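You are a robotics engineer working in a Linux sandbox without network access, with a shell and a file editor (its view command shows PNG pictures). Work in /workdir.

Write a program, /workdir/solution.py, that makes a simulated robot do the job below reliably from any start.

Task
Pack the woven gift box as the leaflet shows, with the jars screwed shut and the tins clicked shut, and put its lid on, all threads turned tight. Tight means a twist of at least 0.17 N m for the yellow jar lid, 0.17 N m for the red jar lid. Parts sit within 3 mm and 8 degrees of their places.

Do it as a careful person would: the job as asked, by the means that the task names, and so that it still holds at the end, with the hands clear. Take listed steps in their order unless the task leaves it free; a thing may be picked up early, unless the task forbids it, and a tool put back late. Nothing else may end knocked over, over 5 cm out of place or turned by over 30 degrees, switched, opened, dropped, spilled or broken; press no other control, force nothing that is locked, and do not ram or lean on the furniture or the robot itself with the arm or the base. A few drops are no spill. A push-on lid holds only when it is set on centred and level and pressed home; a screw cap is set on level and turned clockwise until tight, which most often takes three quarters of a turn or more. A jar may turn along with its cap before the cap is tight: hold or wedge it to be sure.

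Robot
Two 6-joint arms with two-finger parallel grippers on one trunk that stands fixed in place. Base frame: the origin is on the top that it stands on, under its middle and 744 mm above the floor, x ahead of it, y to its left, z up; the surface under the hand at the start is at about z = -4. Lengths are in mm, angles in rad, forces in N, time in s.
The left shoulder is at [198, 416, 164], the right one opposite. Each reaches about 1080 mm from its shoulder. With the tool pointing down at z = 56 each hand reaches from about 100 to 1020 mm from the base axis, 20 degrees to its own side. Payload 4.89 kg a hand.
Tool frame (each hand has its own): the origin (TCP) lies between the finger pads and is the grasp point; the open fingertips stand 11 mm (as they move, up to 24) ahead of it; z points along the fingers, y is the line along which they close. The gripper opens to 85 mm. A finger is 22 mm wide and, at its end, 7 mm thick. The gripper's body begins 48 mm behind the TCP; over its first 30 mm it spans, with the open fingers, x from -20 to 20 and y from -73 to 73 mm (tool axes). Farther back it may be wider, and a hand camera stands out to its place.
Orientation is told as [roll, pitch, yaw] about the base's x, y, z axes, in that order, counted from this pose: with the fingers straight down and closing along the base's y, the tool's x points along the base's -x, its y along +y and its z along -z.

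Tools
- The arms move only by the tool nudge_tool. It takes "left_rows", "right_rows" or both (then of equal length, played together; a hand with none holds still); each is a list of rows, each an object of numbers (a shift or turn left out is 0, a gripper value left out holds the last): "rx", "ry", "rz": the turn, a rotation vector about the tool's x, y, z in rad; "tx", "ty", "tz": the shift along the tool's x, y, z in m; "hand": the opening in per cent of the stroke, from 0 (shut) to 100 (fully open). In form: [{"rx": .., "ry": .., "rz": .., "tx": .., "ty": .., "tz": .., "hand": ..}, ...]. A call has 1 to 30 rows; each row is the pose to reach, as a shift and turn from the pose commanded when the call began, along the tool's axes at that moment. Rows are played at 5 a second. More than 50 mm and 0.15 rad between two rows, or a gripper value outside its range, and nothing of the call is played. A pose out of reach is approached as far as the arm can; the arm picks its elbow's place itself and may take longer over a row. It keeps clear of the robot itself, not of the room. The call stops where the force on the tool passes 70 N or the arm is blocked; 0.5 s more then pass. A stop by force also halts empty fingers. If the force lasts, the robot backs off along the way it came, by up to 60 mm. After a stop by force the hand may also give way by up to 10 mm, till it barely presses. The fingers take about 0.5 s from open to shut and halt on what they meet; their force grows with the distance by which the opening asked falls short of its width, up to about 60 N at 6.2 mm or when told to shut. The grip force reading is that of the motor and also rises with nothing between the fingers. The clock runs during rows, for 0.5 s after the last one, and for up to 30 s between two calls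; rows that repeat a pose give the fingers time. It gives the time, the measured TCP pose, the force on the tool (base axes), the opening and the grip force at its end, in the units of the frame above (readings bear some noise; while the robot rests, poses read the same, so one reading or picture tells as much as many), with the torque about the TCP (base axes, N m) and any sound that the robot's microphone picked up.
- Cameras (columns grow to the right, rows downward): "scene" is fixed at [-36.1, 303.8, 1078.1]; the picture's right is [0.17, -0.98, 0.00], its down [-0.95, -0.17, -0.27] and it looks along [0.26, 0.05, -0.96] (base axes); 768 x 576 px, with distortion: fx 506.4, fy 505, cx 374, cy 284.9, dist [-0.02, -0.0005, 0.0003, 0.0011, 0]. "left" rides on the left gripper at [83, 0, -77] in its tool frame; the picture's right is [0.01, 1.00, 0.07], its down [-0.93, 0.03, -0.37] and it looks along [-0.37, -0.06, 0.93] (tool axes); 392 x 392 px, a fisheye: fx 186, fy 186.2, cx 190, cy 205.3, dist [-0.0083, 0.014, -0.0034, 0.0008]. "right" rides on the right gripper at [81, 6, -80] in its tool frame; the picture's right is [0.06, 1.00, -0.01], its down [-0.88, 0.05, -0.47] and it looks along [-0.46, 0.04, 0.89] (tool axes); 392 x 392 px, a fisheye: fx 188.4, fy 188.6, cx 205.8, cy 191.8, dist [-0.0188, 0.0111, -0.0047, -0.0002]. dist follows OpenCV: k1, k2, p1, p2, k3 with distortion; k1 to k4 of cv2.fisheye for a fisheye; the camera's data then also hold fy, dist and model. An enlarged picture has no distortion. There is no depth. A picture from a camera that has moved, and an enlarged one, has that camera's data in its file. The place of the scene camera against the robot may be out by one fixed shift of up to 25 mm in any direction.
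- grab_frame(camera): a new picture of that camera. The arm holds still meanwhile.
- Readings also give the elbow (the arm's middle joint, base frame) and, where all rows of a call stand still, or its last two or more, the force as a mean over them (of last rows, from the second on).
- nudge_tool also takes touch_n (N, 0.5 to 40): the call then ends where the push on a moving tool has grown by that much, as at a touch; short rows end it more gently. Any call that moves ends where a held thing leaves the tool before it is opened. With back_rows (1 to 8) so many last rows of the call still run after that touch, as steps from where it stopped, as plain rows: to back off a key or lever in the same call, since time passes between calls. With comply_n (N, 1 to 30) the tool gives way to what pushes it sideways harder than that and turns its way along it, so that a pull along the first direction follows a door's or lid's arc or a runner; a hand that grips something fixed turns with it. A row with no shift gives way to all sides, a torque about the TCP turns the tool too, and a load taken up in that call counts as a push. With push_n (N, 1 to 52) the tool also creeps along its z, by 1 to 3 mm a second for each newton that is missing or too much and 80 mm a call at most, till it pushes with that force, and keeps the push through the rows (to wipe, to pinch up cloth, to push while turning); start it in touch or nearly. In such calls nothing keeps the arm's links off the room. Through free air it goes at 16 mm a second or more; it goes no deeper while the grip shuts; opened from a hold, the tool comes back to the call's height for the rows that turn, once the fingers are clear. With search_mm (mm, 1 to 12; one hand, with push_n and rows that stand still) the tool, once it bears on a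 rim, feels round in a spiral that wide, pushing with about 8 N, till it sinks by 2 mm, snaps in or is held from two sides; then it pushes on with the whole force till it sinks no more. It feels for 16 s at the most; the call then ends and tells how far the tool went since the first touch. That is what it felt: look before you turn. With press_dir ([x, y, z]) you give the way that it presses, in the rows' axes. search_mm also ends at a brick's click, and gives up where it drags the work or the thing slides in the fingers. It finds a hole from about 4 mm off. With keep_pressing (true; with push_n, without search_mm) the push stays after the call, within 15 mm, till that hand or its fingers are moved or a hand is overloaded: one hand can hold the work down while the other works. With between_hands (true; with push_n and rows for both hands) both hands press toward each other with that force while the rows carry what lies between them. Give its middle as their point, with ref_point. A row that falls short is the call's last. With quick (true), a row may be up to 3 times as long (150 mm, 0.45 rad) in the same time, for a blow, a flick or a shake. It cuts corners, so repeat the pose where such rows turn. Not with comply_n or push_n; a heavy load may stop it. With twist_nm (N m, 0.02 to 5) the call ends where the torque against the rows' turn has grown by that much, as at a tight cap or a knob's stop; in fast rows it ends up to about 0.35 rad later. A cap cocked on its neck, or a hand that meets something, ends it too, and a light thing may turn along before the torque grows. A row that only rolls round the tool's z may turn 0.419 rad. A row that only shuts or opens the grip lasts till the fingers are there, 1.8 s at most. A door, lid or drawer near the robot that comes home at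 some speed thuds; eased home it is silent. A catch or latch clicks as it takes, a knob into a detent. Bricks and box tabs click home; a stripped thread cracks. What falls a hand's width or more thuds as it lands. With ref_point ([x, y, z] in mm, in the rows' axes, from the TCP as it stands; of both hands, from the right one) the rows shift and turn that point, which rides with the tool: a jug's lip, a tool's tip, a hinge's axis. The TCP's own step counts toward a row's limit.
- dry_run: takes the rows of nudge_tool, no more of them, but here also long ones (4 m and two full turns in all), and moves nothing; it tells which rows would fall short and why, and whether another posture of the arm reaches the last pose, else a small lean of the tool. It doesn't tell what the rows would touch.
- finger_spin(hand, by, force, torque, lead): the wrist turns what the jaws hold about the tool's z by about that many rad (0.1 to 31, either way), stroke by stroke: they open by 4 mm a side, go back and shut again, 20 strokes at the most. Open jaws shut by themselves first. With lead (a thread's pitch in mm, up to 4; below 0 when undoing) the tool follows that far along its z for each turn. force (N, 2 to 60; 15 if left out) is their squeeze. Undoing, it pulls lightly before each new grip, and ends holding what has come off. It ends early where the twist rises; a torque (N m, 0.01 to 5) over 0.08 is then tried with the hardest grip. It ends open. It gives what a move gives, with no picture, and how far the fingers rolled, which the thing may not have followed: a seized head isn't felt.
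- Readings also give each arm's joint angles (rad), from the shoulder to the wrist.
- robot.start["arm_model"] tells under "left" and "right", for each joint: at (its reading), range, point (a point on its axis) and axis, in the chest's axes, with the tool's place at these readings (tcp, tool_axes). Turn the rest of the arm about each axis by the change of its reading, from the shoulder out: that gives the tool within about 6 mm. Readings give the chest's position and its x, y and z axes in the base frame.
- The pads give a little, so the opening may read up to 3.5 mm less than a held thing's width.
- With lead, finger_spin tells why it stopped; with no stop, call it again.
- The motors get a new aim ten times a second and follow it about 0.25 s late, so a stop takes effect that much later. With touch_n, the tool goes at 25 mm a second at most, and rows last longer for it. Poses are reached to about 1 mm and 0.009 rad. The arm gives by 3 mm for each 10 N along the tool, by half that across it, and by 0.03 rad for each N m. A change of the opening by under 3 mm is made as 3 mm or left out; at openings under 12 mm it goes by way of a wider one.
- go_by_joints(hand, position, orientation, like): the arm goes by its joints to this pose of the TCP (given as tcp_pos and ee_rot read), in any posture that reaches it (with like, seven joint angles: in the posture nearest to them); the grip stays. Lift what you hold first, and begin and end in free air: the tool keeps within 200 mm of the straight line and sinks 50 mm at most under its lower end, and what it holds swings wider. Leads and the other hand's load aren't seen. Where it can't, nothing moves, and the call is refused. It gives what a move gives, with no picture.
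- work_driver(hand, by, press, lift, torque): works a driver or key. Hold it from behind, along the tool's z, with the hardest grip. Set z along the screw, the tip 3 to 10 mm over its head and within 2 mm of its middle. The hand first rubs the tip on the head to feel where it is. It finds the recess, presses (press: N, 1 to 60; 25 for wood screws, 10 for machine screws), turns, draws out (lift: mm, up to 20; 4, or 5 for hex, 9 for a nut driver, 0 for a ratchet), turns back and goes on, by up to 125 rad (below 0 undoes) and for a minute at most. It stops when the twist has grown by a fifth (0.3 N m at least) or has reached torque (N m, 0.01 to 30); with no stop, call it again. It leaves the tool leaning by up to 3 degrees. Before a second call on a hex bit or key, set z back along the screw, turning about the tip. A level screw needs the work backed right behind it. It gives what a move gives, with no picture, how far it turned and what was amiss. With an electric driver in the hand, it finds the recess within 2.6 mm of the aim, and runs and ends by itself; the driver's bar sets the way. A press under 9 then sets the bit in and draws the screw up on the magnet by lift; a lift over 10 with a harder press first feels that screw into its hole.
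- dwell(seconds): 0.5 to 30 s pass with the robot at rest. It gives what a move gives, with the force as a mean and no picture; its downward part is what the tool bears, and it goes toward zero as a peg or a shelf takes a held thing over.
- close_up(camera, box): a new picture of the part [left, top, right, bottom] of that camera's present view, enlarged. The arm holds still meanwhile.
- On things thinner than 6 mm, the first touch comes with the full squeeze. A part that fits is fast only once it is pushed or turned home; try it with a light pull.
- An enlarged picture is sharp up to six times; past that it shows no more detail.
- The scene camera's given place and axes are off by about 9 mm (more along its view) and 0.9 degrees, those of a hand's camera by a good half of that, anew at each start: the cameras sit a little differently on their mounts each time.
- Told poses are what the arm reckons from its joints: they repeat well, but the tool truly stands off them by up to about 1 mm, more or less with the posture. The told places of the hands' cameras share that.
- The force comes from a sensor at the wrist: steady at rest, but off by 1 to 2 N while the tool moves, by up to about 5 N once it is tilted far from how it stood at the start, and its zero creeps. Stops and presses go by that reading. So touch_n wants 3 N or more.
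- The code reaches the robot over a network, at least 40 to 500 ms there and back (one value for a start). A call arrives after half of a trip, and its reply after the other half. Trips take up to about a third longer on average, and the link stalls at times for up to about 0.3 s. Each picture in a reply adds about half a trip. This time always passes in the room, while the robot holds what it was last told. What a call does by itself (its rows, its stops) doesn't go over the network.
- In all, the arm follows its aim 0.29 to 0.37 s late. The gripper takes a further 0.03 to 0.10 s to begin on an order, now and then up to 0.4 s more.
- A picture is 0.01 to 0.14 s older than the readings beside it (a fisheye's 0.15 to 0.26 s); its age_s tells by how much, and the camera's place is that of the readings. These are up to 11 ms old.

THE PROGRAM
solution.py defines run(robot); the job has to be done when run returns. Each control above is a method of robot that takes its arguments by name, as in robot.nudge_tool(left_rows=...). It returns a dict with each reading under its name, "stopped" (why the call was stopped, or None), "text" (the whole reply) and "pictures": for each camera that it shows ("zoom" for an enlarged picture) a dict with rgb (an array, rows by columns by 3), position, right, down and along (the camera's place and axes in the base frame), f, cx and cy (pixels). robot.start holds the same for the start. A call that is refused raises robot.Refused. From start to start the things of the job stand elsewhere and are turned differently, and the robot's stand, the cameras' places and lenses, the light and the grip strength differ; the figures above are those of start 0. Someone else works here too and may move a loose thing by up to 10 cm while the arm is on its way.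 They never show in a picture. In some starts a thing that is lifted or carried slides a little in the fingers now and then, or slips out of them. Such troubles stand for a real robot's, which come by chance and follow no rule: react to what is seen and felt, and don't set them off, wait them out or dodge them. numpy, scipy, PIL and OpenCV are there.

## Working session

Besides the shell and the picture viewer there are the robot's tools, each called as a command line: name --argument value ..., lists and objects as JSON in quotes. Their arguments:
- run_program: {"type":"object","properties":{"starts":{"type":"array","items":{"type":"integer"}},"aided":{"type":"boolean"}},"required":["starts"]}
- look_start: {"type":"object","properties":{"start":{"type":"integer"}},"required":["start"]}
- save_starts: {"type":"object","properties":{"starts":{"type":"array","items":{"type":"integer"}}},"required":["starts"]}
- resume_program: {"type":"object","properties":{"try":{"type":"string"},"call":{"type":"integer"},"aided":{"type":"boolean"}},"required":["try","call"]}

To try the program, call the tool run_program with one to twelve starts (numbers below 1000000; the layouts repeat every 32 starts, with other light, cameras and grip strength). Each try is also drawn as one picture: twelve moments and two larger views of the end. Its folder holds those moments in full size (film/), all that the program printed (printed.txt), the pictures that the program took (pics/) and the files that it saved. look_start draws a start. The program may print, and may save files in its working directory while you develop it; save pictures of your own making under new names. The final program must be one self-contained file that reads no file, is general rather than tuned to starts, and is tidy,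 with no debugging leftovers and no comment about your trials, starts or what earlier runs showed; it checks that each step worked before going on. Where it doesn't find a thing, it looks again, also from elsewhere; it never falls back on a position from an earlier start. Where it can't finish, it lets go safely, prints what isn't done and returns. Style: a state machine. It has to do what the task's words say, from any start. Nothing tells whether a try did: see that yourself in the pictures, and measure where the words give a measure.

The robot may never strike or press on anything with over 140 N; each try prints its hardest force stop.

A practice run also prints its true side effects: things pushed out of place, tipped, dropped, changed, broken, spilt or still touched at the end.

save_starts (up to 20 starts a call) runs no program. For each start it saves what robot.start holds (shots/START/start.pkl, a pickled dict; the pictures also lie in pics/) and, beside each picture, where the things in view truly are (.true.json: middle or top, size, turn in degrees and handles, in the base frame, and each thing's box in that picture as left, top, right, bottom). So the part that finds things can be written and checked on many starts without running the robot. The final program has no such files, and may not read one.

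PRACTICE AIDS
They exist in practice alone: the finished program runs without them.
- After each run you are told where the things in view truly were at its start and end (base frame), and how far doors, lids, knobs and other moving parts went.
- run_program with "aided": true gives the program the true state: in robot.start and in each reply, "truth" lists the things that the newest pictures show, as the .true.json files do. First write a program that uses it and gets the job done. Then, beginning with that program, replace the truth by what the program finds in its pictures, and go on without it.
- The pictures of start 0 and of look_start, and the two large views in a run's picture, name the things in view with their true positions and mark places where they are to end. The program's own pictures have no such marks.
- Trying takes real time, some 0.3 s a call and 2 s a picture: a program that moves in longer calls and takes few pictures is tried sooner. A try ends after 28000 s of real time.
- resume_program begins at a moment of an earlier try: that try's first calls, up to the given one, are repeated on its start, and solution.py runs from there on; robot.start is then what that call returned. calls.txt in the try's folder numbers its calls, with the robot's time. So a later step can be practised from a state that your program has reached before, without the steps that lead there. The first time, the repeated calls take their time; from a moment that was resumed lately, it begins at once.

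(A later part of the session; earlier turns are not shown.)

```bash
cd /workdir && cat dev/src/10_head.py dev/src/20_arms.py
```

```text
"""Packs the woven gift box as its leaflet shows.

Lengths are in mm, angles in rad, forces in N, all in the base frame unless said otherwise.
"""
import itertools
from collections import Counter, namedtuple
from dataclasses import dataclass, field, replace
from enum import Enum, auto
from functools import cached_property, partial

import cv2
import numpy as np
from scipy import ndimage
from scipy.optimize import least_squares, linear_sum_assignment
from scipy.sparse import coo_matrix
from scipy.sparse.csgraph import connected_components
from scipy.spatial.transform import Rotation


class Setback(Exception):
    """A step did not work out; it may be tried again."""


class Slipped(Setback):
    """The held thing has left the fingers."""


class Askew(Setback):
    """The held thing has to be set down and taken anew."""


class Missing(Setback):
    """A thing is not where it was last seen."""

    def __init__(self, thing):
        super().__init__(f"the {thing.name} is not where it was last seen")
        self.thing = thing


# ---------------------------------------------------------------- geometry

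UP = np.array([0.0, 0.0, 1.0])
FINGERS_DOWN = np.diag([-1.0, 1.0, -1.0])


def norm(v):
    return np.linalg.norm(v, axis=-1)


def unit(v):
    return v / (norm(v)[..., None] + 1e-12)


def wrap(angle, period=2 * np.pi):
    return (angle + period / 2) % period - period / 2


def heading(yaw):
    return np.stack([np.cos(yaw), np.sin(yaw), np.zeros_like(yaw)], -1)


def turn(rotvec):
    return Rotation.from_rotvec(rotvec).as_matrix()


def turn_vector(matrix):
    return Rotation.from_matrix(matrix).as_rotvec()


def at_height(point, z):
    return np.array([point[0], point[1], z], float)


class Pose(namedtuple("Pose", "pos rot")):
    """A place and three axes."""

    @staticmethod
    def down(pos, yaw, lean=0.0):
        """The tool pointing down, its fingertips swung ahead by lean."""
        return Pose(np.array(pos, float), turn(UP * yaw) @ turn([0, -lean, 0]) @ FINGERS_DOWN)

    @staticmethod
    def upright(pos, yaw=0.0):
        return Pose(np.array(pos, float), turn(UP * yaw))

    def __matmul__(self, inner):
        return Pose(self.to_base(inner.pos), self.rot @ inner.rot)

    def inverse(self):
        return Pose(-self.pos @ self.rot, self.rot.T)

    def shifted(self, shift):
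        return Pose(self.pos + shift, self.rot)

    def at_height(self, z):
        return Pose(at_height(self.pos, z), self.rot)

    def turned(self, yaw):
        return Pose(self.pos, turn(UP * yaw) @ self.rot)

    def to_base(self, points):
        return self.pos + np.asarray(points) @ self.rot.T

    def to_local(self, points):
        return (np.asarray(points) - self.pos) @ self.rot

    def ahead(self, distance):
        return self.shifted(distance * self.rot[:, 2])

    @property
    def bearing(self):
        """Where the x axis points, seen from above."""
        return np.arctan2(self.rot[1, 0], self.rot[0, 0])

    def split(self):
        """The tool's orientation as a yaw followed by a lean about a level axis."""
        x, y, z, w = Rotation.from_matrix(self.rot @ FINGERS_DOWN).as_quat()
        yaw = wrap(2 * np.arctan2(z, w))
        return yaw, turn_vector(turn(-UP * yaw) @ self.rot @ FINGERS_DOWN)

    @property
    def yaw(self):
        return self.split()[0]


# ---------------------------------------------------------------- the arms' shape

SHOULDER_HEIGHT, UPPER_ARM, FOREARM = 164.0, 425.0, 392.0
WRIST_ASIDE, WRIST_AHEAD, TOOL_LENGTH = 134.0, 100.0, 242.0
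JOINT_LOW = np.array([-2.92, -1.60, 0.22, -1.10, 0.25, -3.00])
JOINT_HIGH = np.array([2.92, 1.90, 2.82, 4.70, 2.90, 3.00])
STROKE = 85.0
NO_LOAD = np.zeros((0, 4))
LINK_RADII = np.array([66.0, 66.0, 50.0, 64.0, 44.0, 44.0, 44.0, 43.0])
LINK_BALLS = (4, 5, 11, 4, 12, 6, 5, 7)
TRUNK = (np.array([[0, 0, 0], [50, 0, 96], [-3, 0, 100]], float),
         np.array([[0, 0, 20], [-85, 0, 90], [-230, 0, 1000]], float),
         np.array([54.0, 34.0, 26.0]))


def tip_ahead(opening):
    """How far the fingertips stand ahead of the TCP at this opening."""
    return np.sqrt(57.0 ** 2 - (opening / 2 - 6) ** 2) - 33.0


def hand_balls(opening):
    """Balls (x, y, z, radius in the tool frame) that cover the gripper and its camera."""
    tip, half = tip_ahead(opening), opening / 2
    finger = [(x, half + 3.5, tip - back, 4.5) for x in (-7, 0, 7) for back in (4, 14, 28)]
    finger += [(x, half + 8, tip - back, 6.5) for x in (-3, 3) for back in (12, 22, 32)]
    finger += [(0, half + 11, tip - 50, 14), (0, half + 22, tip - 54, 14),
               (0, 33 + 0.6 * half, tip - 76, 17), (0, 46 + 0.3 * half, tip - 96, 17),
               (0, 12, -68, 22), (-43, 7, -93, 18), (-43, 7, -113, 18)]
    balls = np.array(finger, float)
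    return np.vstack([balls, balls * [1, -1, 1, 1], [(80, 0, -98, 27), (52, 0, -118, 14)]])


def capsule_gaps(balls, starts, ends, radii):
    """The gap between each ball and each capsule; leading axes broadcast."""
    axis = (ends - starts)[..., None, :, :]
    rel = balls[..., :, None, :3] - starts[..., None, :, :]
    along = np.clip((rel * axis).sum(-1) / (axis * axis).sum(-1), 0, 1)
    return norm(rel - along[..., None] * axis) - radii - balls[..., :, None, 3]


@dataclass
class Block:
    """An obstacle: a box with these half sizes, or an upright cylinder."""
    pose: Pose
    half: np.ndarray
    round: bool = False

    @staticmethod
    def standing(centre, yaw, half_x, half_y, top, round=False):
        pose = Pose(at_height(centre, top - 500), turn(UP * yaw))
        return Block(pose, np.array([half_x, half_y, 500.0]), round)

    def gaps(self, balls):
        local = np.abs(self.pose.to_local(balls[..., :3]))
        if self.round:
            out = np.stack([norm(local[..., :2]), local[..., 2]], -1) - self.half[1:]
        else:
            out = local - self.half
        return norm(np.maximum(out, 0)) + np.minimum(out.max(-1), 0) - balls[..., 3]


class Arm:
    """One arm: its last readings, the pose it was told to hold, and its kinematics."""

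    def __init__(self, side, start):
        self.side = side
        self.mirror = 1.0 if side == "right" else -1.0
        self.base = np.array([60.0, -420.0 * self.mirror, 0.0])
        self.read(start)
        self.aim = self.pose
        self.aim_samples = [1, 1]
        self.load = NO_LOAD

    def read(self, reply):
        side = self.side
        rot = Rotation.from_euler("xyz", reply[side + "_ee_rot"]).as_matrix() @ FINGERS_DOWN
        self.pose = Pose(np.array(reply[side + "_tcp_pos"], float), rot)
        self.joints = np.delete(reply[side + "_joint angles"], 2)
        self.opening = reply[side + "_grip_width"]
        self.squeeze = reply[side + "_gripper_force"]
        self.force = np.array(reply.get(side + "_mean force", reply[side + "_contact_force"]))
        self.torque = np.array(reply[side + "_ft_torque"])

    def solve(self, pos, rot):
        """The joint angles, elbow up, for poses; nan where they are out of reach."""
        flip = np.array([1.0, self.mirror, 1.0])
        tool_x, tool_z = rot[..., 0] * flip, rot[..., 2] * flip
        wrist = (pos - self.base) * flip - TOOL_LENGTH * tool_z - SHOULDER_HEIGHT * UP
        with np.errstate(invalid="ignore"):
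            swing = (np.arctan2(wrist[..., 1], wrist[..., 0])
                     - np.arcsin(WRIST_ASIDE / norm(wrist[..., :2])))
            ahead, aside = heading(swing), heading(swing + np.pi / 2)
            bend = np.arccos((tool_z * aside).sum(-1))
            pitch = np.arctan2(-(tool_z * ahead).sum(-1), -tool_z[..., 2])
            out = (wrist * ahead).sum(-1) - WRIST_AHEAD * np.cos(pitch)
            rise = wrist[..., 2] + WRIST_AHEAD * np.sin(pitch)
            elbow = np.arccos((out ** 2 + rise ** 2 - UPPER_ARM ** 2 - FOREARM ** 2)
                              / (2 * UPPER_ARM * FOREARM))
        shoulder = np.arctan2(out, rise) - np.arctan2(FOREARM * np.sin(elbow),
                                                      UPPER_ARM + FOREARM * np.cos(elbow))
        back = np.sin(pitch)[..., None] * UP - np.cos(pitch)[..., None] * ahead
        roll = np.arctan2((tool_x * np.cross(tool_z, back)).sum(-1), (tool_x * back).sum(-1))
        joints = np.stack([wrap(swing), shoulder, elbow, shoulder + elbow - pitch, bend, roll], -1)
        within = ((joints >= JOINT_LOW) & (joints <= JOINT_HIGH)).all(-1)
        return np.where(within[..., None], joints, np.nan)

    def links(self, joints):
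        """The ends of the capsules that cover the arm, from its foot to the gripper's body."""
        swing, shoulder, elbow, wrist, bend = (joints[..., i, None] for i in range(5))
        ahead = heading(self.mirror * swing[..., 0])
        aside = heading(self.mirror * (swing[..., 0] + np.pi / 2))

        def tipped(angle):
            return np.sin(angle) * ahead + np.cos(angle) * UP

        pitch = shoulder + elbow - wrist
        outward = tipped(pitch + np.pi / 2)
        tool_z = np.cos(bend) * aside - np.sin(bend) * tipped(pitch)
        foot = np.broadcast_to(self.base, ahead.shape)
        top = foot + SHOULDER_HEIGHT * UP
        knee = top + UPPER_ARM * tipped(shoulder)
        first = knee + FOREARM * tipped(shoulder + elbow)
        second = first + WRIST_ASIDE * aside
        third = second + WRIST_AHEAD * outward
        starts = [foot, top, top + 138 * aside, knee + 152 * aside, knee + 7 * aside,
                  first - 12 * aside, second - 18 * outward, third - 18 * tool_z]
        ends = [top + 10 * UP, top + 152 * aside, knee + 138 * aside, knee + 7 * aside,
                first + 7 * aside, second, third, third + 125 * tool_z]
        return np.stack(starts, -2), np.stack(ends, -2)

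    def link_balls(self, joints, first=0):
        """Balls that cover the links from the given one outward."""
        starts, ends = self.links(joints)
        link = np.repeat(np.arange(len(LINK_BALLS)), LINK_BALLS)
        share = np.concatenate([np.linspace(0, 1, n) for n in LINK_BALLS])[link >= first, None]
        link = link[link >= first]
        centres = starts[..., link, :] * (1 - share) + ends[..., link, :] * share
        radii = np.broadcast_to(LINK_RADII[link, None], centres.shape[:-1] + (1,))
        return np.concatenate([centres, radii], -1)

    def polar(self, pose):
        """A pose as the arm's swing, its reach, the height and the tool's yaw against the arm."""
        rel = (pose.pos - self.base) * [1, self.mirror, 1]
        reach = np.sqrt(max(rel[0] ** 2 + rel[1] ** 2 - WRIST_ASIDE ** 2, 1.0))
        swing = wrap(np.arctan2(rel[1], rel[0]) - np.arctan2(WRIST_ASIDE, reach))
        return np.array([swing, reach, rel[2], wrap(pose.yaw - self.mirror * swing)])

    def polar_point(self, swing, reach, height):
        rel = np.asarray(reach)[..., None] * heading(swing) + WRIST_ASIDE * heading(swing + np.pi / 2)
        return self.base + rel * [1, self.mirror, 1] + np.asarray(height)[..., None] * UP


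def placed_balls(balls, pos, rot):
    """Balls of the tool frame in the base frame, for one pose or many."""
    centres = pos[..., None, :] + np.einsum("...ij,mj->...mi", rot, balls[:, :3])
    return np.concatenate([centres, np.broadcast_to(balls[:, 3:], centres.shape[:-1] + (1,))], -1)


def stacked(poses):
    return np.array([p.pos for p in poses]), np.array([p.rot for p in poses])


def eased(steps):
    """Shares of a way that start and end slowly, none longer than 1 / steps."""
    count = int(np.ceil(steps)) + (2 if steps > 0.4 else 1)
    lengths = np.minimum(1.0, 0.5 * np.minimum(np.arange(1, count + 1), np.arange(count, 0, -1)))
    return np.cumsum(lengths) / lengths.sum()


def straight(start, goal, step=44.0):
    """Poses along the straight way to goal."""
    shift, spin = goal.pos - start.pos, turn_vector(goal.rot @ start.rot.T)
    return [Pose(start.pos + share * shift, turn(share * spin) @ start.rot)
            for share in eased(max(norm(shift) / step, norm(spin) / 0.13))]


def swept(arm, start, goal, summit, bulge=0.0):
    """Poses along a way that swings round the arm's foot, at least this high and further out by bulge."""
    a, b = arm.polar(start), arm.polar(goal)
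    for polar, pose in ((a, start), (b, goal)):
        roll = np.nan_to_num(arm.solve(*pose)[5], nan=-arm.mirror * polar[3])
        polar[3] = wrap(polar[3] + arm.mirror * roll) - arm.mirror * roll
    leans = start.split()[1], goal.split()[1]
    misses = start.pos - arm.polar_point(*a[:3]), goal.pos - arm.polar_point(*b[:3])

    def poses(share):
        s = share[:, None]
        swing, reach, height, yaw = (a + s * (b - a)).T
        arch = np.sin(np.pi * share)
        height = height + np.maximum(summit - height, 0) * np.minimum(1, 1.5 * arch)
        pos = arm.polar_point(swing, reach + bulge * arch, height)
        rot = (turn((yaw + arm.mirror * swing)[:, None] * UP)
               @ turn(leans[0] + s * (leans[1] - leans[0])) @ FINGERS_DOWN)
        return pos + misses[0] + s * (misses[1] - misses[0]), rot

    fine = np.linspace(0, 1, 60)
    pos, rot = poses(fine)
    spins = norm(turn_vector(rot[1:] @ rot[:-1].transpose(0, 2, 1)))
    cost = np.r_[0, np.cumsum(np.maximum(norm(np.diff(pos, axis=0)) / 44, spins / 0.13) + 1e-6)]
    return [Pose(*p) for p in zip(*poses(np.interp(eased(cost[-1]) * cost[-1], cost, fine)))]


# ---------------------------------------------------------------- moving

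CRUISE = 260.0                    # a height over whatever else may stand about
CLOSEST, ROOMY = 8.0, 50.0        # gaps between the two arms
PARKS = [(swing, reach, height)
         for reach, height in ((400.0, 330.0), (330.0, 430.0))
         for swing in (-0.4, -0.9, -1.4, -1.9, -2.4, -2.85, 0.0)]


class Rig:
    """Moves the two arms, clear of each other and of the obstacles that it is told of."""

    def __init__(self, robot):
        self.robot = robot
        self.arms = [Arm(side, robot.start) for side in ("left", "right")]
        self.obstacles = lambda ignore: []
        self.sounds = []

    def other(self, arm):
        return self.arms[arm is self.arms[0]]

    def call(self, control, **arguments):
        try:
            reply = getattr(self.robot, control)(**arguments)
        except self.robot.Refused as refusal:
            raise Setback(f"{control} was refused: {refusal}") from refusal
        if "left_tcp_pos" in reply:
            for arm in self.arms:
                arm.read(reply)
        if reply.get("heard"):
            self.sounds.append(str(reply["heard"]))
        return reply

    def heard(self, *words):
        return any(word in sound for sound in self.sounds for word in words)

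    # -- clearance

    def each_gap(self, arm, poses, opening=None, load=None, ignore=()):
        """For each pose the gaps to the arm itself and to each obstacle; -inf out of reach."""
        pos, rot = stacked(poses)
        joints = arm.solve(pos, rot)
        reached = ~np.isnan(joints[:, 0])
        blocks = self.obstacles(ignore)
        gaps = np.full((len(poses), 3 + len(blocks)), -np.inf)
        if not reached.any():
            return gaps
        joints = joints[reached]
        tool = np.vstack([hand_balls(arm.opening if opening is None else opening),
                          arm.load if load is None else load])
        hand = placed_balls(tool, pos[reached], rot[reached])
        balls = np.concatenate([hand, arm.link_balls(joints, 2)], 1)
        starts, ends = arm.links(joints)
        wrist = np.concatenate([hand, arm.link_balls(joints, 5)], 1)
        found = [capsule_gaps(balls, *TRUNK).min((1, 2)),
                 capsule_gaps(wrist, starts[:, :3], ends[:, :3], LINK_RADII[:3]).min((1, 2)) - 8,
                 capsule_gaps(hand, starts[:, 4:5], ends[:, 4:5], LINK_RADII[4:5]).min((1, 2)) - 8]
        gaps[reached] = np.stack(found + [block.gaps(balls).min(1) for block in blocks], 1)
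        return gaps

    def own_gaps(self, arm, poses, **how):
        return self.each_gap(arm, poses, **how).min(1)

    def strain(self, arm, poses, least=0.0, **how):
        """How cramped each pose is: near 0 with room all round, inf where it cannot be taken."""
        gaps = self.each_gap(arm, poses, **how)
        gaps[:, :3] = (gaps[:, :3] - 6) / 2
        free = (gaps[:, :3].min(1) > 0) & (gaps[:, 3:].min(1) > least)
        pos, rot = stacked(poses)
        joints = arm.solve(pos, rot)
        spare = np.nan_to_num(np.minimum(joints - JOINT_LOW, JOINT_HIGH - joints))
        wrist = np.concatenate([placed_balls(hand_balls(0.0), pos, rot), arm.link_balls(joints, 5)], 1)
        to_other = (norm((wrist[..., :3] - self.other(arm).base)[..., :2]) - wrist[..., 3]).min(1)
        strain = (np.exp(-np.maximum(gaps, -20) / 6).sum(1) + np.exp(-spare / 0.1).sum(1)
                  + np.exp((150 - to_other) / 35))
        return np.where(free, strain, np.inf)

    def can_make_way(self, arm, poses):
        """Whether the other arm can wait somewhere while this one takes these poses."""
        return any(self.mutual_gaps(arm, poses, park).min() > CLOSEST + 4
                   for park in [None] + self.parks(self.other(arm)))

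    def mutual_gaps(self, arm, poses, other_pose=None):
        """For each pose the gap to the other arm, as it stands or at the given pose."""
        other = self.other(arm)
        other_joints = other.joints if other_pose is None else other.solve(*other_pose)
        other_hand = placed_balls(np.vstack([hand_balls(other.opening), other.load]),
                                  *(other_pose or other.pose))
        pos, rot = stacked(poses)
        balls = np.concatenate([placed_balls(np.vstack([hand_balls(arm.opening), arm.load]), pos, rot),
                                arm.link_balls(arm.solve(pos, rot), 1)], 1)
        links = capsule_gaps(balls, *other.links(other_joints), LINK_RADII).min((1, 2))
        hands = norm(balls[..., None, :3] - other_hand[:, :3]) - balls[..., None, 3] - other_hand[:, 3]
        return np.nan_to_num(np.minimum(links, hands.min((1, 2))) - 8, nan=-np.inf)

    def gaps(self, arm, poses, other_pose=None, **how):
        return np.minimum(self.own_gaps(arm, poses, **how), self.mutual_gaps(arm, poses, other_pose) - CLOSEST)

    def parks(self, arm):
        """Poses in which an idle arm may wait, the nearest first."""
        here = arm.polar(arm.pose)[0]
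        order = sorted(PARKS, key=lambda park: abs(park[0] - here) + park[2] / 200)
        return [Pose.down(arm.polar_point(*park), arm.mirror * park[0]) for park in order]

    def plan(self, arm, goal, height, other_pose=None):
        """A way to goal that swings over at this height or more; None if there is none."""
        start = arm.aim
        ends = self.gaps(arm, [start, goal], other_pose)
        if ends[1] < -25:
            return None
        best = (-np.inf, None)
        for rise, bulge in itertools.product((0, 30, 60, 110, 190), (0, 70, -70, 160)):
            first, last = (end.at_height(max(end.pos[2], min(start.pos[2], goal.pos[2]) + rise))
                           for end in (start, goal))
            way = ((straight(start, first) if first.pos[2] > start.pos[2] else [])
                   + swept(arm, first, last, height, bulge)
                   + (straight(last, goal) if last.pos[2] > goal.pos[2] else []))
            places, gaps = stacked(way)[0][:, :2], self.gaps(arm, way, other_pose)
            wanted = np.minimum.reduce([np.full(len(way), 15.0)] + [
                max(gap, -300) - 3 + 0.05 * norm(places - end.pos[:2]) for gap, end in zip(ends, (start, goal))])
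            spare = (gaps - wanted).min()
            if spare >= 0:
                return way
            if spare > best[0] and (gaps > np.minimum(wanted, 2)).all():
                best = (spare, way)
        return best[1]

    def plan_both(self, arm, goal, height, then):
        """A way for the other arm to make room, which may be empty, and then one to goal; or None."""
        other = self.other(arm)
        options = [(min(self.mutual_gaps(arm, [goal, *then], park).min(), ROOMY), park)
                   for park in [None] + self.parks(other)]
        for gap, park in sorted(options, key=lambda option: -np.round(option[0] / 5)):
            if gap < CLOSEST or park and self.mutual_gaps(arm, [arm.aim], park)[0] < CLOSEST:
                continue
            way = self.plan(arm, goal, height, park)
            aside = self.plan(other, park, CRUISE) if way and park else []
            if way and aside is not None:
                return aside, way
        return None

    # -- motion

    def follow(self, arm, poses, opening=None, rest=0, **options):
        """Plays poses as rows. Returns why that was stopped, or None."""
        poses = list(poses) + [poses[-1]] * rest
        for first in range(0, len(poses), 30):
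            part, start = poses[first:first + 30], arm.aim
            rows = []
            for pose in part:
                values = np.r_[start.to_local(pose.pos) / 1000, turn_vector(start.rot.T @ pose.rot)]
                rows.append(dict(zip(("tx", "ty", "tz", "rx", "ry", "rz"), values.tolist())))
                if opening is not None:
                    rows[-1]["hand"] = float(np.clip(100 * opening / STROKE, 0, 100))
            stopped = self.call("nudge_tool", **{arm.side + "_rows": rows}, **options)["stopped"]
            if stopped:
                self.forget_aim(arm)
                if "left the tool" in stopped:
                    raise Slipped("it slipped out of the fingers")
                return stopped
            if "push_n" in options:
                crept = part[-1].to_local(arm.pose.pos - 0.4 * arm.force)[2]
                arm.aim = part[-1].ahead(crept)
            else:
                self.update_aim(arm, start, part[-1])
                if norm(arm.pose.pos - part[-1].pos) > 8:
                    return "the rows fell short"
        return None

    @staticmethod
    def forget_aim(arm):
        """Takes the commanded pose anew from the readings and from how the arm gives."""
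        give = arm.pose.rot @ ((arm.force @ arm.pose.rot) * [0.15, 0.15, 0.3])
        arm.aim = arm.pose.shifted(-give if norm(arm.force) > 3 else 0.0)
        arm.aim_samples = [1, 1]

    @staticmethod
    def update_aim(arm, start, goal):
        """Readings scatter round the commanded pose, so their running mean tells it best."""
        shift, spin = norm(goal.pos - start.pos), norm(turn_vector(start.rot.T @ goal.rot))
        misses = [arm.pose.pos - goal.pos, turn_vector(arm.pose.rot @ goal.rot.T)]
        if shift > 120:
            arm.aim_samples[0] = min(arm.aim_samples[0], 2)
        for i, (moved, scatter) in enumerate(((shift > 1.5, 1.3), (spin > 0.02, 0.014))):
            if norm(arm.force) > 6:
                misses[i] = np.zeros(3)
            elif np.abs(misses[i]).max() > scatter:
                arm.aim_samples[i] = 1
            elif moved:
                arm.aim_samples[i] = min(arm.aim_samples[i] + 1, 12)
                misses[i] /= arm.aim_samples[i]
            else:
                misses[i] = np.zeros(3)
        arm.aim = Pose(goal.pos + misses[0], turn(misses[1]) @ goal.rot)

    def arrive(self, arm, way, **how):
        """Follows a way through free air and checks that its end was reached."""
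        stopped = self.follow(arm, way, **how)
        miss = turn_vector(arm.pose.rot @ way[-1].rot.T)
        if stopped or norm(arm.pose.pos - way[-1].pos) > 6 or norm(miss) > 0.04:
            raise Setback(f"the {arm.side} arm fell short of {np.round(way[-1].pos)} ({stopped})")

    def move(self, arm, goal, step=44.0, **how):
        self.arrive(arm, straight(arm.aim, goal, step), **how)

    def travel(self, arm, goal, height, then=(), **how):
        """Goes to goal over the things on the table, with room for the poses that are then to follow."""
        if np.isnan(arm.solve(*goal)[0]):
            raise Setback(f"the {arm.side} arm does not reach {np.round(goal.pos)}")
        ways = self.plan_both(arm, goal, height, then)
        if not ways:
            self.withdraw(arm)
            ways = self.plan_both(arm, goal, min(height, goal.pos[2]), then)
        if not ways:
            raise Setback(f"the {arm.side} arm has no free way to {np.round(goal.pos)}")
        if ways[0]:
            self.arrive(self.other(arm), ways[0])
        self.arrive(arm, ways[1], **how)

    def withdraw(self, arm):
        """Takes an arm back to its own side, so that the other one is free to move."""
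        way = next(filter(None, (self.plan(arm, park, arm.aim.pos[2]) for park in self.parks(arm))), None)
        if way:
            self.arrive(arm, way)

    def feel(self, arm, goal, force, step=3.0):
        """Creeps toward goal; True if something was touched on the way."""
        return self.follow(arm, straight(arm.aim, goal, step), touch_n=force) is not None

    def bear(self, arm, line, forces):
        """Pushes with each force in turn. That bends the arm, so the tool is steered back onto line."""
        for force in forces:
            miss = arm.pose.inverse() @ line
            goal = arm.aim @ Pose(miss.pos * [1, 1, 0], turn(turn_vector(miss.rot) * [1, 1, 0]))
            stopped = self.follow(arm, [goal], rest=5, push_n=force)
            if stopped or line.to_local(arm.pose.pos)[2] > 20:
                raise Setback(f"the push did not take ({stopped})")

    def grip(self, arm, opening):
        self.follow(arm, [arm.aim], opening=opening, rest=2)

    def unfold(self, arm):
        """Brings an arm that stands in another posture into the one that is planned with."""
        if np.abs(arm.solve(*arm.pose) - arm.joints).max() < 0.1:
            return
        for park in self.parks(arm):
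            orientation = Rotation.from_matrix(park.rot @ FINGERS_DOWN).as_euler("xyz")
            try:
                self.call("go_by_joints", hand=arm.side, position=park.pos.tolist(),
                          orientation=orientation.tolist(),
                          like=np.insert(arm.solve(*park), 2, 0.0).tolist())
            except Setback:
                continue
            self.forget_aim(arm)
            if np.abs(arm.solve(*arm.pose) - arm.joints).max() < 0.1:
                return
        raise Setback(f"the {arm.side} arm cannot be brought into its working posture")
```

```bash
cd /workdir && cat dev/src/30_camera.py dev/src/40_edges.py
```

```text
# ---------------------------------------------------------------- cameras

class Picture:
    """A picture of a hand's camera, with its lens and its place."""

    def __init__(self, data, camera, robot_balls):
        self.rgb = np.asarray(data["rgb"])
        self.camera = camera
        self.focal = np.array([data["f"], data.get("fy", data["f"])])
        self.centre = np.array([data["cx"], data["cy"]]) - 0.4
        self.fisheye = np.asarray(data["dist"]) if data.get("model") == "fisheye" else None
        axes = np.array([data["right"], data["down"], data["along"]]).T
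        self.told = Pose(np.array(data["position"], float), Rotation.from_matrix(axes).as_matrix())
        self.robot_balls = robot_balls
        self.cast = np.zeros(3, np.float32)

    @property
    def pose(self):
        fix = self.camera.correction
        return Pose(self.told.to_base(fix.pos), self.told.rot @ fix.rot)

    def bent(self, angle):
        return angle * np.polyval(np.r_[self.fisheye[::-1], 1], angle ** 2)

    def project_local(self, local):
        if self.fisheye is None:
            flat = local[..., :2] / np.maximum(local[..., 2:], 1e-3)
        else:
            angle = np.minimum(np.arctan2(norm(local[..., :2]), local[..., 2]), 1.5)
            flat = unit(local[..., :2]) * self.bent(angle)[..., None]
        return flat * self.focal + self.centre

    def project(self, points):
        return self.project_local(self.pose.to_local(points))

    def directions(self, pixels):
        """The rays through pixels, in the camera's axes."""
        flat = (pixels - self.centre) / self.focal
        if self.fisheye is None:
            return unit(np.concatenate([flat, np.ones_like(flat[..., :1])], -1))
        angles = np.linspace(0, 1.5, 300)
        angle = np.interp(norm(flat), self.bent(angles), angles)[..., None]
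        return np.concatenate([unit(flat) * np.sin(angle), np.cos(angle)], -1)

    @cached_property
    def shades(self):
        """Brightness and two colour axes, as logarithms, so that steps don't depend on the light."""
        axes = np.array([[1, 1, 1], [2.4, -2.4, 0], [1.2, 1.2, -2.4]], np.float32) / 3
        return np.log(self.rgb.astype(np.float32) + 20) @ axes.T

    @cached_property
    def free(self):
        """The pixels that show the room, not the robot, what it holds or the lens's rim."""
        height, width = self.rgb.shape[:2]
        rays = self.directions(np.stack(np.meshgrid(np.arange(1.5, width, 4),
                                                    np.arange(1.5, height, 4)), -1))
        centres = self.pose.to_local(self.robot_balls[:, :3])
        sines = (self.robot_balls[:, 3] + 2) / norm(centres)
        outside = sines < 0.75
        hidden = (rays @ unit(centres[outside]).T > np.sqrt(1 - sines[outside] ** 2)).any(-1)
        if self.fisheye is not None:
            hidden |= rays[..., 2] < np.cos(1.02)
        return cv2.resize((~hidden).astype(np.float32), (width, height))

    @staticmethod
    def pick(image, pixels):
        """The image's values at these pixels; zero outside it."""
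        flat = np.clip(pixels, -9, 9000).reshape(-1, pixels.shape[-2], 2).astype(np.float32)
        values = cv2.remap(image, flat, None, cv2.INTER_LINEAR)
        return values.reshape(pixels.shape[:-1] + image.shape[2:])

    def shows(self, pixels):
        return self.pick(self.free, pixels) > 0.99


class Camera:
    """The camera on one hand, and the error of its told place."""

    def __init__(self, rig, arm):
        self.rig, self.arm = rig, arm
        self.correction = Pose(np.zeros(3), np.eye(3))
        self.lens = self.frame()
        self.mount = Pose(arm.pose.to_local(self.lens.told.pos), arm.pose.rot.T @ self.lens.told.rot)

    def picture(self, data, of_load=False):
        arm, other = self.arm, self.rig.other(self.arm)
        trunk = np.linspace(np.c_[TRUNK[0], TRUNK[2]], np.c_[TRUNK[1], TRUNK[2]], 30).reshape(-1, 4)
        return Picture(data, self, np.vstack([
            placed_balls(hand_balls(arm.opening), *arm.pose),
            placed_balls(NO_LOAD if of_load else arm.load, *arm.pose),
            placed_balls(hand_balls(other.opening), *other.pose),
            arm.link_balls(arm.joints)[:sum(LINK_BALLS[:3])], other.link_balls(other.joints), trunk]))

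    def frame(self):
        return self.picture(self.rig.call("grab_frame", camera=self.arm.side)["pictures"][self.arm.side])

    def zoom(self, points, of_load=False):
        """An enlarged picture that holds these points."""
        told = self.mount.to_local(self.arm.pose.to_local(points))
        local = self.correction.to_local(told)
        flat = local[:, :2] / np.maximum(local[:, 2:], 1.0)
        middle, half = (flat.max(0) + flat.min(0)) / 2, np.ptp(flat, axis=0).max() / 2
        corners = np.clip(middle + half * np.array([[-1, -1], [-1, 1], [1, -1], [1, 1]]), -1.6, 1.6)
        pixels = np.sort(self.lens.project_local(np.c_[corners, np.ones(4)]), axis=0)
        box = np.clip(np.r_[np.floor(pixels[1]), np.ceil(pixels[2])], 0, self.lens.rgb.shape[0])
        reply = self.rig.call("close_up", camera=self.arm.side, box=box.astype(int).tolist())
        return self.picture(reply["pictures"]["zoom"], of_load)

    def above(self, place, yaw, lean=0.0):
        """The tool's pose that brings the camera to this place."""
        pose = Pose.down(place, yaw, lean)
        return pose.shifted(-pose.rot @ self.mount.to_base(self.correction.pos))

    def viewpoint(self, subject, place, yaw):
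        """The easiest pose from which the camera sees subject, near this place and tool yaw."""
        shifts = [np.zeros(3)] + [r * heading(a) for r in (35, 70, 120) for a in np.arange(8) * np.pi / 4]
        options = sorted(((0.012 * norm(shift) + 0.005 * rise + 0.3 * abs(spin) + abs(lean),
                           tuple(place + shift + rise * UP), yaw + spin, lean)
                          for shift in shifts for rise in (0, 50, 110)
                          for spin in np.arange(-7, 9) * np.pi / 8 for lean in (0, 0.35, -0.35)))
        best = (np.inf, None)
        for first in range(0, len(options), 150):
            part = options[first:first + 150]
            if part[0][0] >= best[0]:
                break
            poses = [self.above(*option[1:]) for option in part]
            sight = unit(np.array([pose.to_local(subject) for pose in poses]) - self.mount.pos)
            seen = (sight[:, 0] > -0.45) & (sight[:, 0] < 0.35) & (np.abs(sight[:, 1]) < 0.55)
            costs = np.where(seen, [option[0] for option in part], np.inf)
            costs += self.rig.strain(self.arm, poses, least=8)
            for i in np.argsort(costs):
                if costs[i] < best[0] and self.rig.can_make_way(self.arm, [poses[i]]):
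                    best = (costs[i], poses[i])
        if best[1] is None:
            raise Setback(f"the {self.arm.side} camera cannot look at {np.round(subject)}")
        return best[1]


def feature_tracks(pictures):
    """Spots seen in several pictures: for each sighting its spot, its picture and its ray."""
    sift = cv2.SIFT_create(contrastThreshold=0.015, enable_precise_upscale=True)
    rays, looks = [], []
    for picture in pictures:
        mask = cv2.erode((picture.free > 0.99).astype(np.uint8), np.ones((9, 9), np.uint8))
        spots, look = sift.detectAndCompute(cv2.cvtColor(picture.rgb, cv2.COLOR_RGB2GRAY), mask)
        rays.append(picture.directions(np.array([s.pt for s in spots]).reshape(-1, 2)))
        looks.append(look)
    first = np.cumsum([0] + [len(r) for r in rays])
    pairs = [np.zeros((0, 2), int)]
    for i, j in itertools.combinations(range(len(pictures)), 2):
        baseline = pictures[j].told.pos - pictures[i].told.pos
        if min(len(rays[i]), len(rays[j])) < 3 or norm(baseline) < 20:
            continue
        matches = np.array([(a.queryIdx, a.trainIdx)
                            for a, b in cv2.BFMatcher().knnMatch(looks[i], looks[j], k=2)
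                            if a.distance < 0.75 * b.distance], int).reshape(-1, 2)
        a = rays[i][matches[:, 0]] @ pictures[i].told.rot.T
        b = rays[j][matches[:, 1]] @ pictures[j].told.rot.T
        across = np.cross(a, b)
        depth = (np.cross(baseline, b) * across).sum(-1) / (norm(across) ** 2 + 1e-12)
        height = pictures[i].told.pos[2] + depth * a[:, 2]
        meet = (np.abs(unit(across) @ baseline) < 30) & (depth > 140) & (depth < 900) & (height > -90)
        pairs.append(matches[meet] + [first[i], first[j]])
    pairs = np.vstack(pairs)
    graph = coo_matrix((np.ones(len(pairs)), pairs.T), shape=(first[-1], first[-1]))
    return (connected_components(graph, directed=False)[1],
            np.repeat(np.arange(len(pictures)), np.diff(first)), np.vstack(rays))


def calibrate(camera, pictures):
    """Finds how the camera truly sits on the hand, so that rays to the same spots meet."""
    spots, views, rays = feature_tracks(pictures)
    places, axes = stacked([p.told for p in pictures])
    kept, error = np.ones(len(spots), bool), np.zeros(6)

    def misses(guess):
        origins = (places + axes @ guess[:3])[views[kept]]
        lines = np.einsum("nij,nj->ni", (axes @ turn(guess[3:] / 1000))[views[kept]], rays[kept])
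        across = np.eye(3) - lines[:, :, None] * lines[:, None, :]
        sums, pulls = np.zeros((index.max() + 1, 3, 3)), np.zeros((index.max() + 1, 3, 1))
        np.add.at(sums, index, across)
        np.add.at(pulls, index, across @ origins[..., None])
        points = np.linalg.solve(sums + 1e-9 * np.eye(3), pulls)[..., 0]
        return np.r_[(unit(points[index] - origins) - lines).ravel(), guess * 5e-5]

    for limit in (0.02, 0.006, 0.004, 0.003, 0.003):
        kept &= np.bincount(spots, kept)[spots] >= 2
        if kept.sum() < 120:
            raise Setback(f"the {camera.arm.side} camera saw too little to be calibrated")
        index = np.unique(spots[kept], return_inverse=True)[1]
        fit = least_squares(misses, error, loss="cauchy", f_scale=limit / 3, max_nfev=15)
        error = fit.x
        kept[np.flatnonzero(kept)[norm(fit.fun[:-6].reshape(-1, 3)) > limit]] = False
    camera.correction = Pose(error[:3], turn(error[3:] / 1000))
    return kept.sum()


# ---------------------------------------------------------------- fitting edge models

class Edges(namedtuple("Edges", "points along outward facing sign")):
    """Points on a thing's edges, each seen only from the side that it faces.

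    sign: 1 brighter inside, -1 darker inside, 0 any change.
    """

    def __add__(self, other):
        return Edges(*(np.concatenate(pair) for pair in zip(self, other)))

    def placed(self, pose, scale):
        return Edges(pose.to_base(self.points * scale), self.along @ pose.rot.T,
                     self.outward @ pose.rot.T, self.facing @ pose.rot.T, self.sign)


def level_edges(points, outward, sign, slope):
    """Level edges that face up, or outward by slope."""
    return Edges(points, np.cross(UP, outward), outward,
                 np.cos(slope) * UP + np.sin(slope) * outward, np.full(len(points), sign))


def ring(radius, z, sign=0, slope=0.0, count=48):
    outward = heading(np.arange(count) * 2 * np.pi / count)
    return level_edges(radius * outward + z * UP, outward, sign, slope)


def sides(axis, offset, span, z, sign=0, slope=0.0, count=14):
    """Two facing straight edges at plus and minus offset on a level axis."""
    outward = np.repeat([np.eye(3)[axis], -np.eye(3)[axis]], count, axis=0)
    spread = np.tile(np.linspace(-span, span, count), 2)[:, None]
    return level_edges(offset * outward + spread * np.cross(UP, outward) + z * UP, outward, sign, slope)


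def rectangle(half_x, half_y, z, sign=0, slope=0.0, count=14):
    return (sides(0, half_x, 0.88 * half_y, z, sign, slope, count)
            + sides(1, half_y, 0.88 * half_x, z, sign, slope, round(count * half_x / half_y)))


def edge_strength(steps, sign):
    """How well changes of shade, taken outward across an edge, suit its sign."""
    return np.where(sign == 0, norm(steps), np.maximum(-sign * steps[..., 0], 0))


def in_sight(picture, edges, screens):
    """Which edge points face the camera and lie behind none of these blocks."""
    sight = picture.pose.pos - edges.points
    steps = edges.points + np.arange(3.0, 100, 5)[:, None, None] * unit(sight)
    balls = np.concatenate([steps, np.ones_like(steps[..., :1])], -1)
    return np.all([(sight * edges.facing).sum(-1) > 0]
                  + [block.gaps(balls).min(0) > 0 for block in screens], 0)


def in_picture(picture, edges):
    """The edges' pixels, their outward normals there, and the pixels to a millimetre."""
    pixels = picture.project(edges.points)
    along = unit(picture.project(edges.points + 0.1 * edges.along) - pixels)
    normals = along[:, ::-1] * [1, -1]
    outward = picture.project(edges.points + 0.1 * edges.outward) - pixels
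    normals *= np.sign((normals * outward).sum(-1, keepdims=True))
    local = picture.pose.to_local(edges.points.mean(0))
    return pixels, normals, picture.focal[0] / (local[2] if picture.fisheye is None else norm(local))


def search_edges(pictures, edges, pose, scale, shifts, spins, blur=0.6, screens=()):
    """Of all these shifts and turns of a pose, the one at which the edges show best."""
    scores = np.zeros((len(spins), len(shifts)))
    for picture in pictures:
        width = max(1.0, blur * in_picture(picture, edges.placed(pose, scale))[2])
        image = cv2.GaussianBlur(picture.shades, (0, 0), width)
        for i, spin in enumerate(spins):
            placed = edges.placed(Pose(pose.pos, turn(spin) @ pose.rot), scale)
            across = width * in_picture(picture, placed)[1]
            pixels = picture.project(placed.points + shifts[:, None])
            strength = edge_strength(picture.pick(image, pixels + across)
                                     - picture.pick(image, pixels - across), edges.sign)
            shown = (picture.shows(pixels + across) & picture.shows(pixels - across)
                     & in_sight(picture, placed, screens))
            scores[i] += np.where(shown, strength / (strength + 0.15), 0.15).mean(1)
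    spin, shift = np.unravel_index(scores.argmax(), scores.shape)
    return Pose(pose.pos + shifts[shift], turn(spins[spin]) @ pose.rot)


def lattice(first, second, step):
    """Shifts that span plus and minus two vectors."""
    a, b = (np.linspace(-1, 1, 2 * int(np.ceil(norm(v) / step)) + 1)[:, None] * v for v in (first, second))
    return (a[:, None] + b).reshape(-1, 3)


def nearest_edges(picture, placed, reach, screens):
    """Looks across each model edge for the picture's: its pixel, normal, and whether shown and found."""
    pixels, normals, density = in_picture(picture, placed)
    image = cv2.GaussianBlur(picture.shades, (0, 0), 0.8)
    span = max(reach * density, 2.0)
    offsets = np.arange(-np.ceil(span) - 1.5, np.ceil(span) + 1.75, 0.5)
    line = pixels[:, None] + offsets[:, None] * normals[:, None]
    sideways = (normals[:, ::-1] * [1, -1])[:, None]
    profile = np.mean([picture.pick(image, line + k * sideways) for k in (-1.5, 0, 1.5)], 0)
    strength = edge_strength(profile[:, 4:] - profile[:, :-4], placed.sign[:, None])
    before, middle, after = strength[:, :-2], strength[:, 1:-1], strength[:, 2:]
    offsets = offsets[3:-3]
    rating = middle * (middle >= before) * (middle >= after) * np.exp(-(offsets / span) ** 2)
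    best = np.arange(len(pixels)), rating.argmax(1)
    bow = np.minimum(before[best] - 2 * middle[best] + after[best], -1e-6)
    offset = offsets[best[1]] + np.clip(0.25 * (before[best] - after[best]) / bow, -0.5, 0.5)
    shown = picture.shows(line).all(1) & in_sight(picture, placed, screens)
    return pixels + offset[:, None] * normals, normals / density, shown, shown & (rating[best] > 0.025)


Fit = namedtuple("Fit", "pose scale support weakest")


def fit_edges(pictures, edges, pose, scale, freedoms, reaches=(1.5, 0.8, 0.6), slack=0.3, screens=()):
    """Settles a model onto the pictures' edges.

    Each row of freedoms is a likely change: a shift, a turn and a change of scale.
    """
    freedoms = np.asarray(freedoms, float)
    amounts = np.zeros(len(freedoms))

    def changed(amounts):
        change = amounts @ freedoms
        return Pose(pose.pos + change[:3], turn(change[3:6]) @ pose.rot), scale + change[6]

    def misses(amounts):
        points = edges.placed(*changed(amounts)).points
        parts = [((picture.project(points) - pixels) * normals).sum(-1)[found]
                 for picture, (pixels, normals, _, found) in zip(pictures, matches)]
        return np.concatenate(parts + [0.5 * slack * amounts])

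    for reach in reaches:
        placed = edges.placed(*changed(amounts))
        matches = [nearest_edges(picture, placed, reach, screens) for picture in pictures]
        result = least_squares(misses, amounts, loss="cauchy", f_scale=slack * reach / reaches[-1],
                               max_nfev=12)
        amounts = result.x
    close = np.split(np.abs(result.fun) < 1.5 * slack, np.cumsum([match[3].sum() for match in matches]))
    close, shown = np.array([(part.sum(), match[2].sum()) for part, match in zip(close, matches)]).T
    return Fit(*changed(amounts), close.sum() / (shown.sum() + 1), ((close + 2) / (shown + 3)).min())


def freedoms(shift=(0, 0, 0), spin=(0, 0, 0), scale=0.0, axes=np.eye(3)):
    """Rows for fit_edges: likely shifts along and turns about the given axes."""
    rows = np.zeros((7, 7))
    rows[:3, :3], rows[3:6, 3:6], rows[6, 6] = (axes * shift).T, (axes * spin).T, scale
    return rows[rows.any(1)]
```

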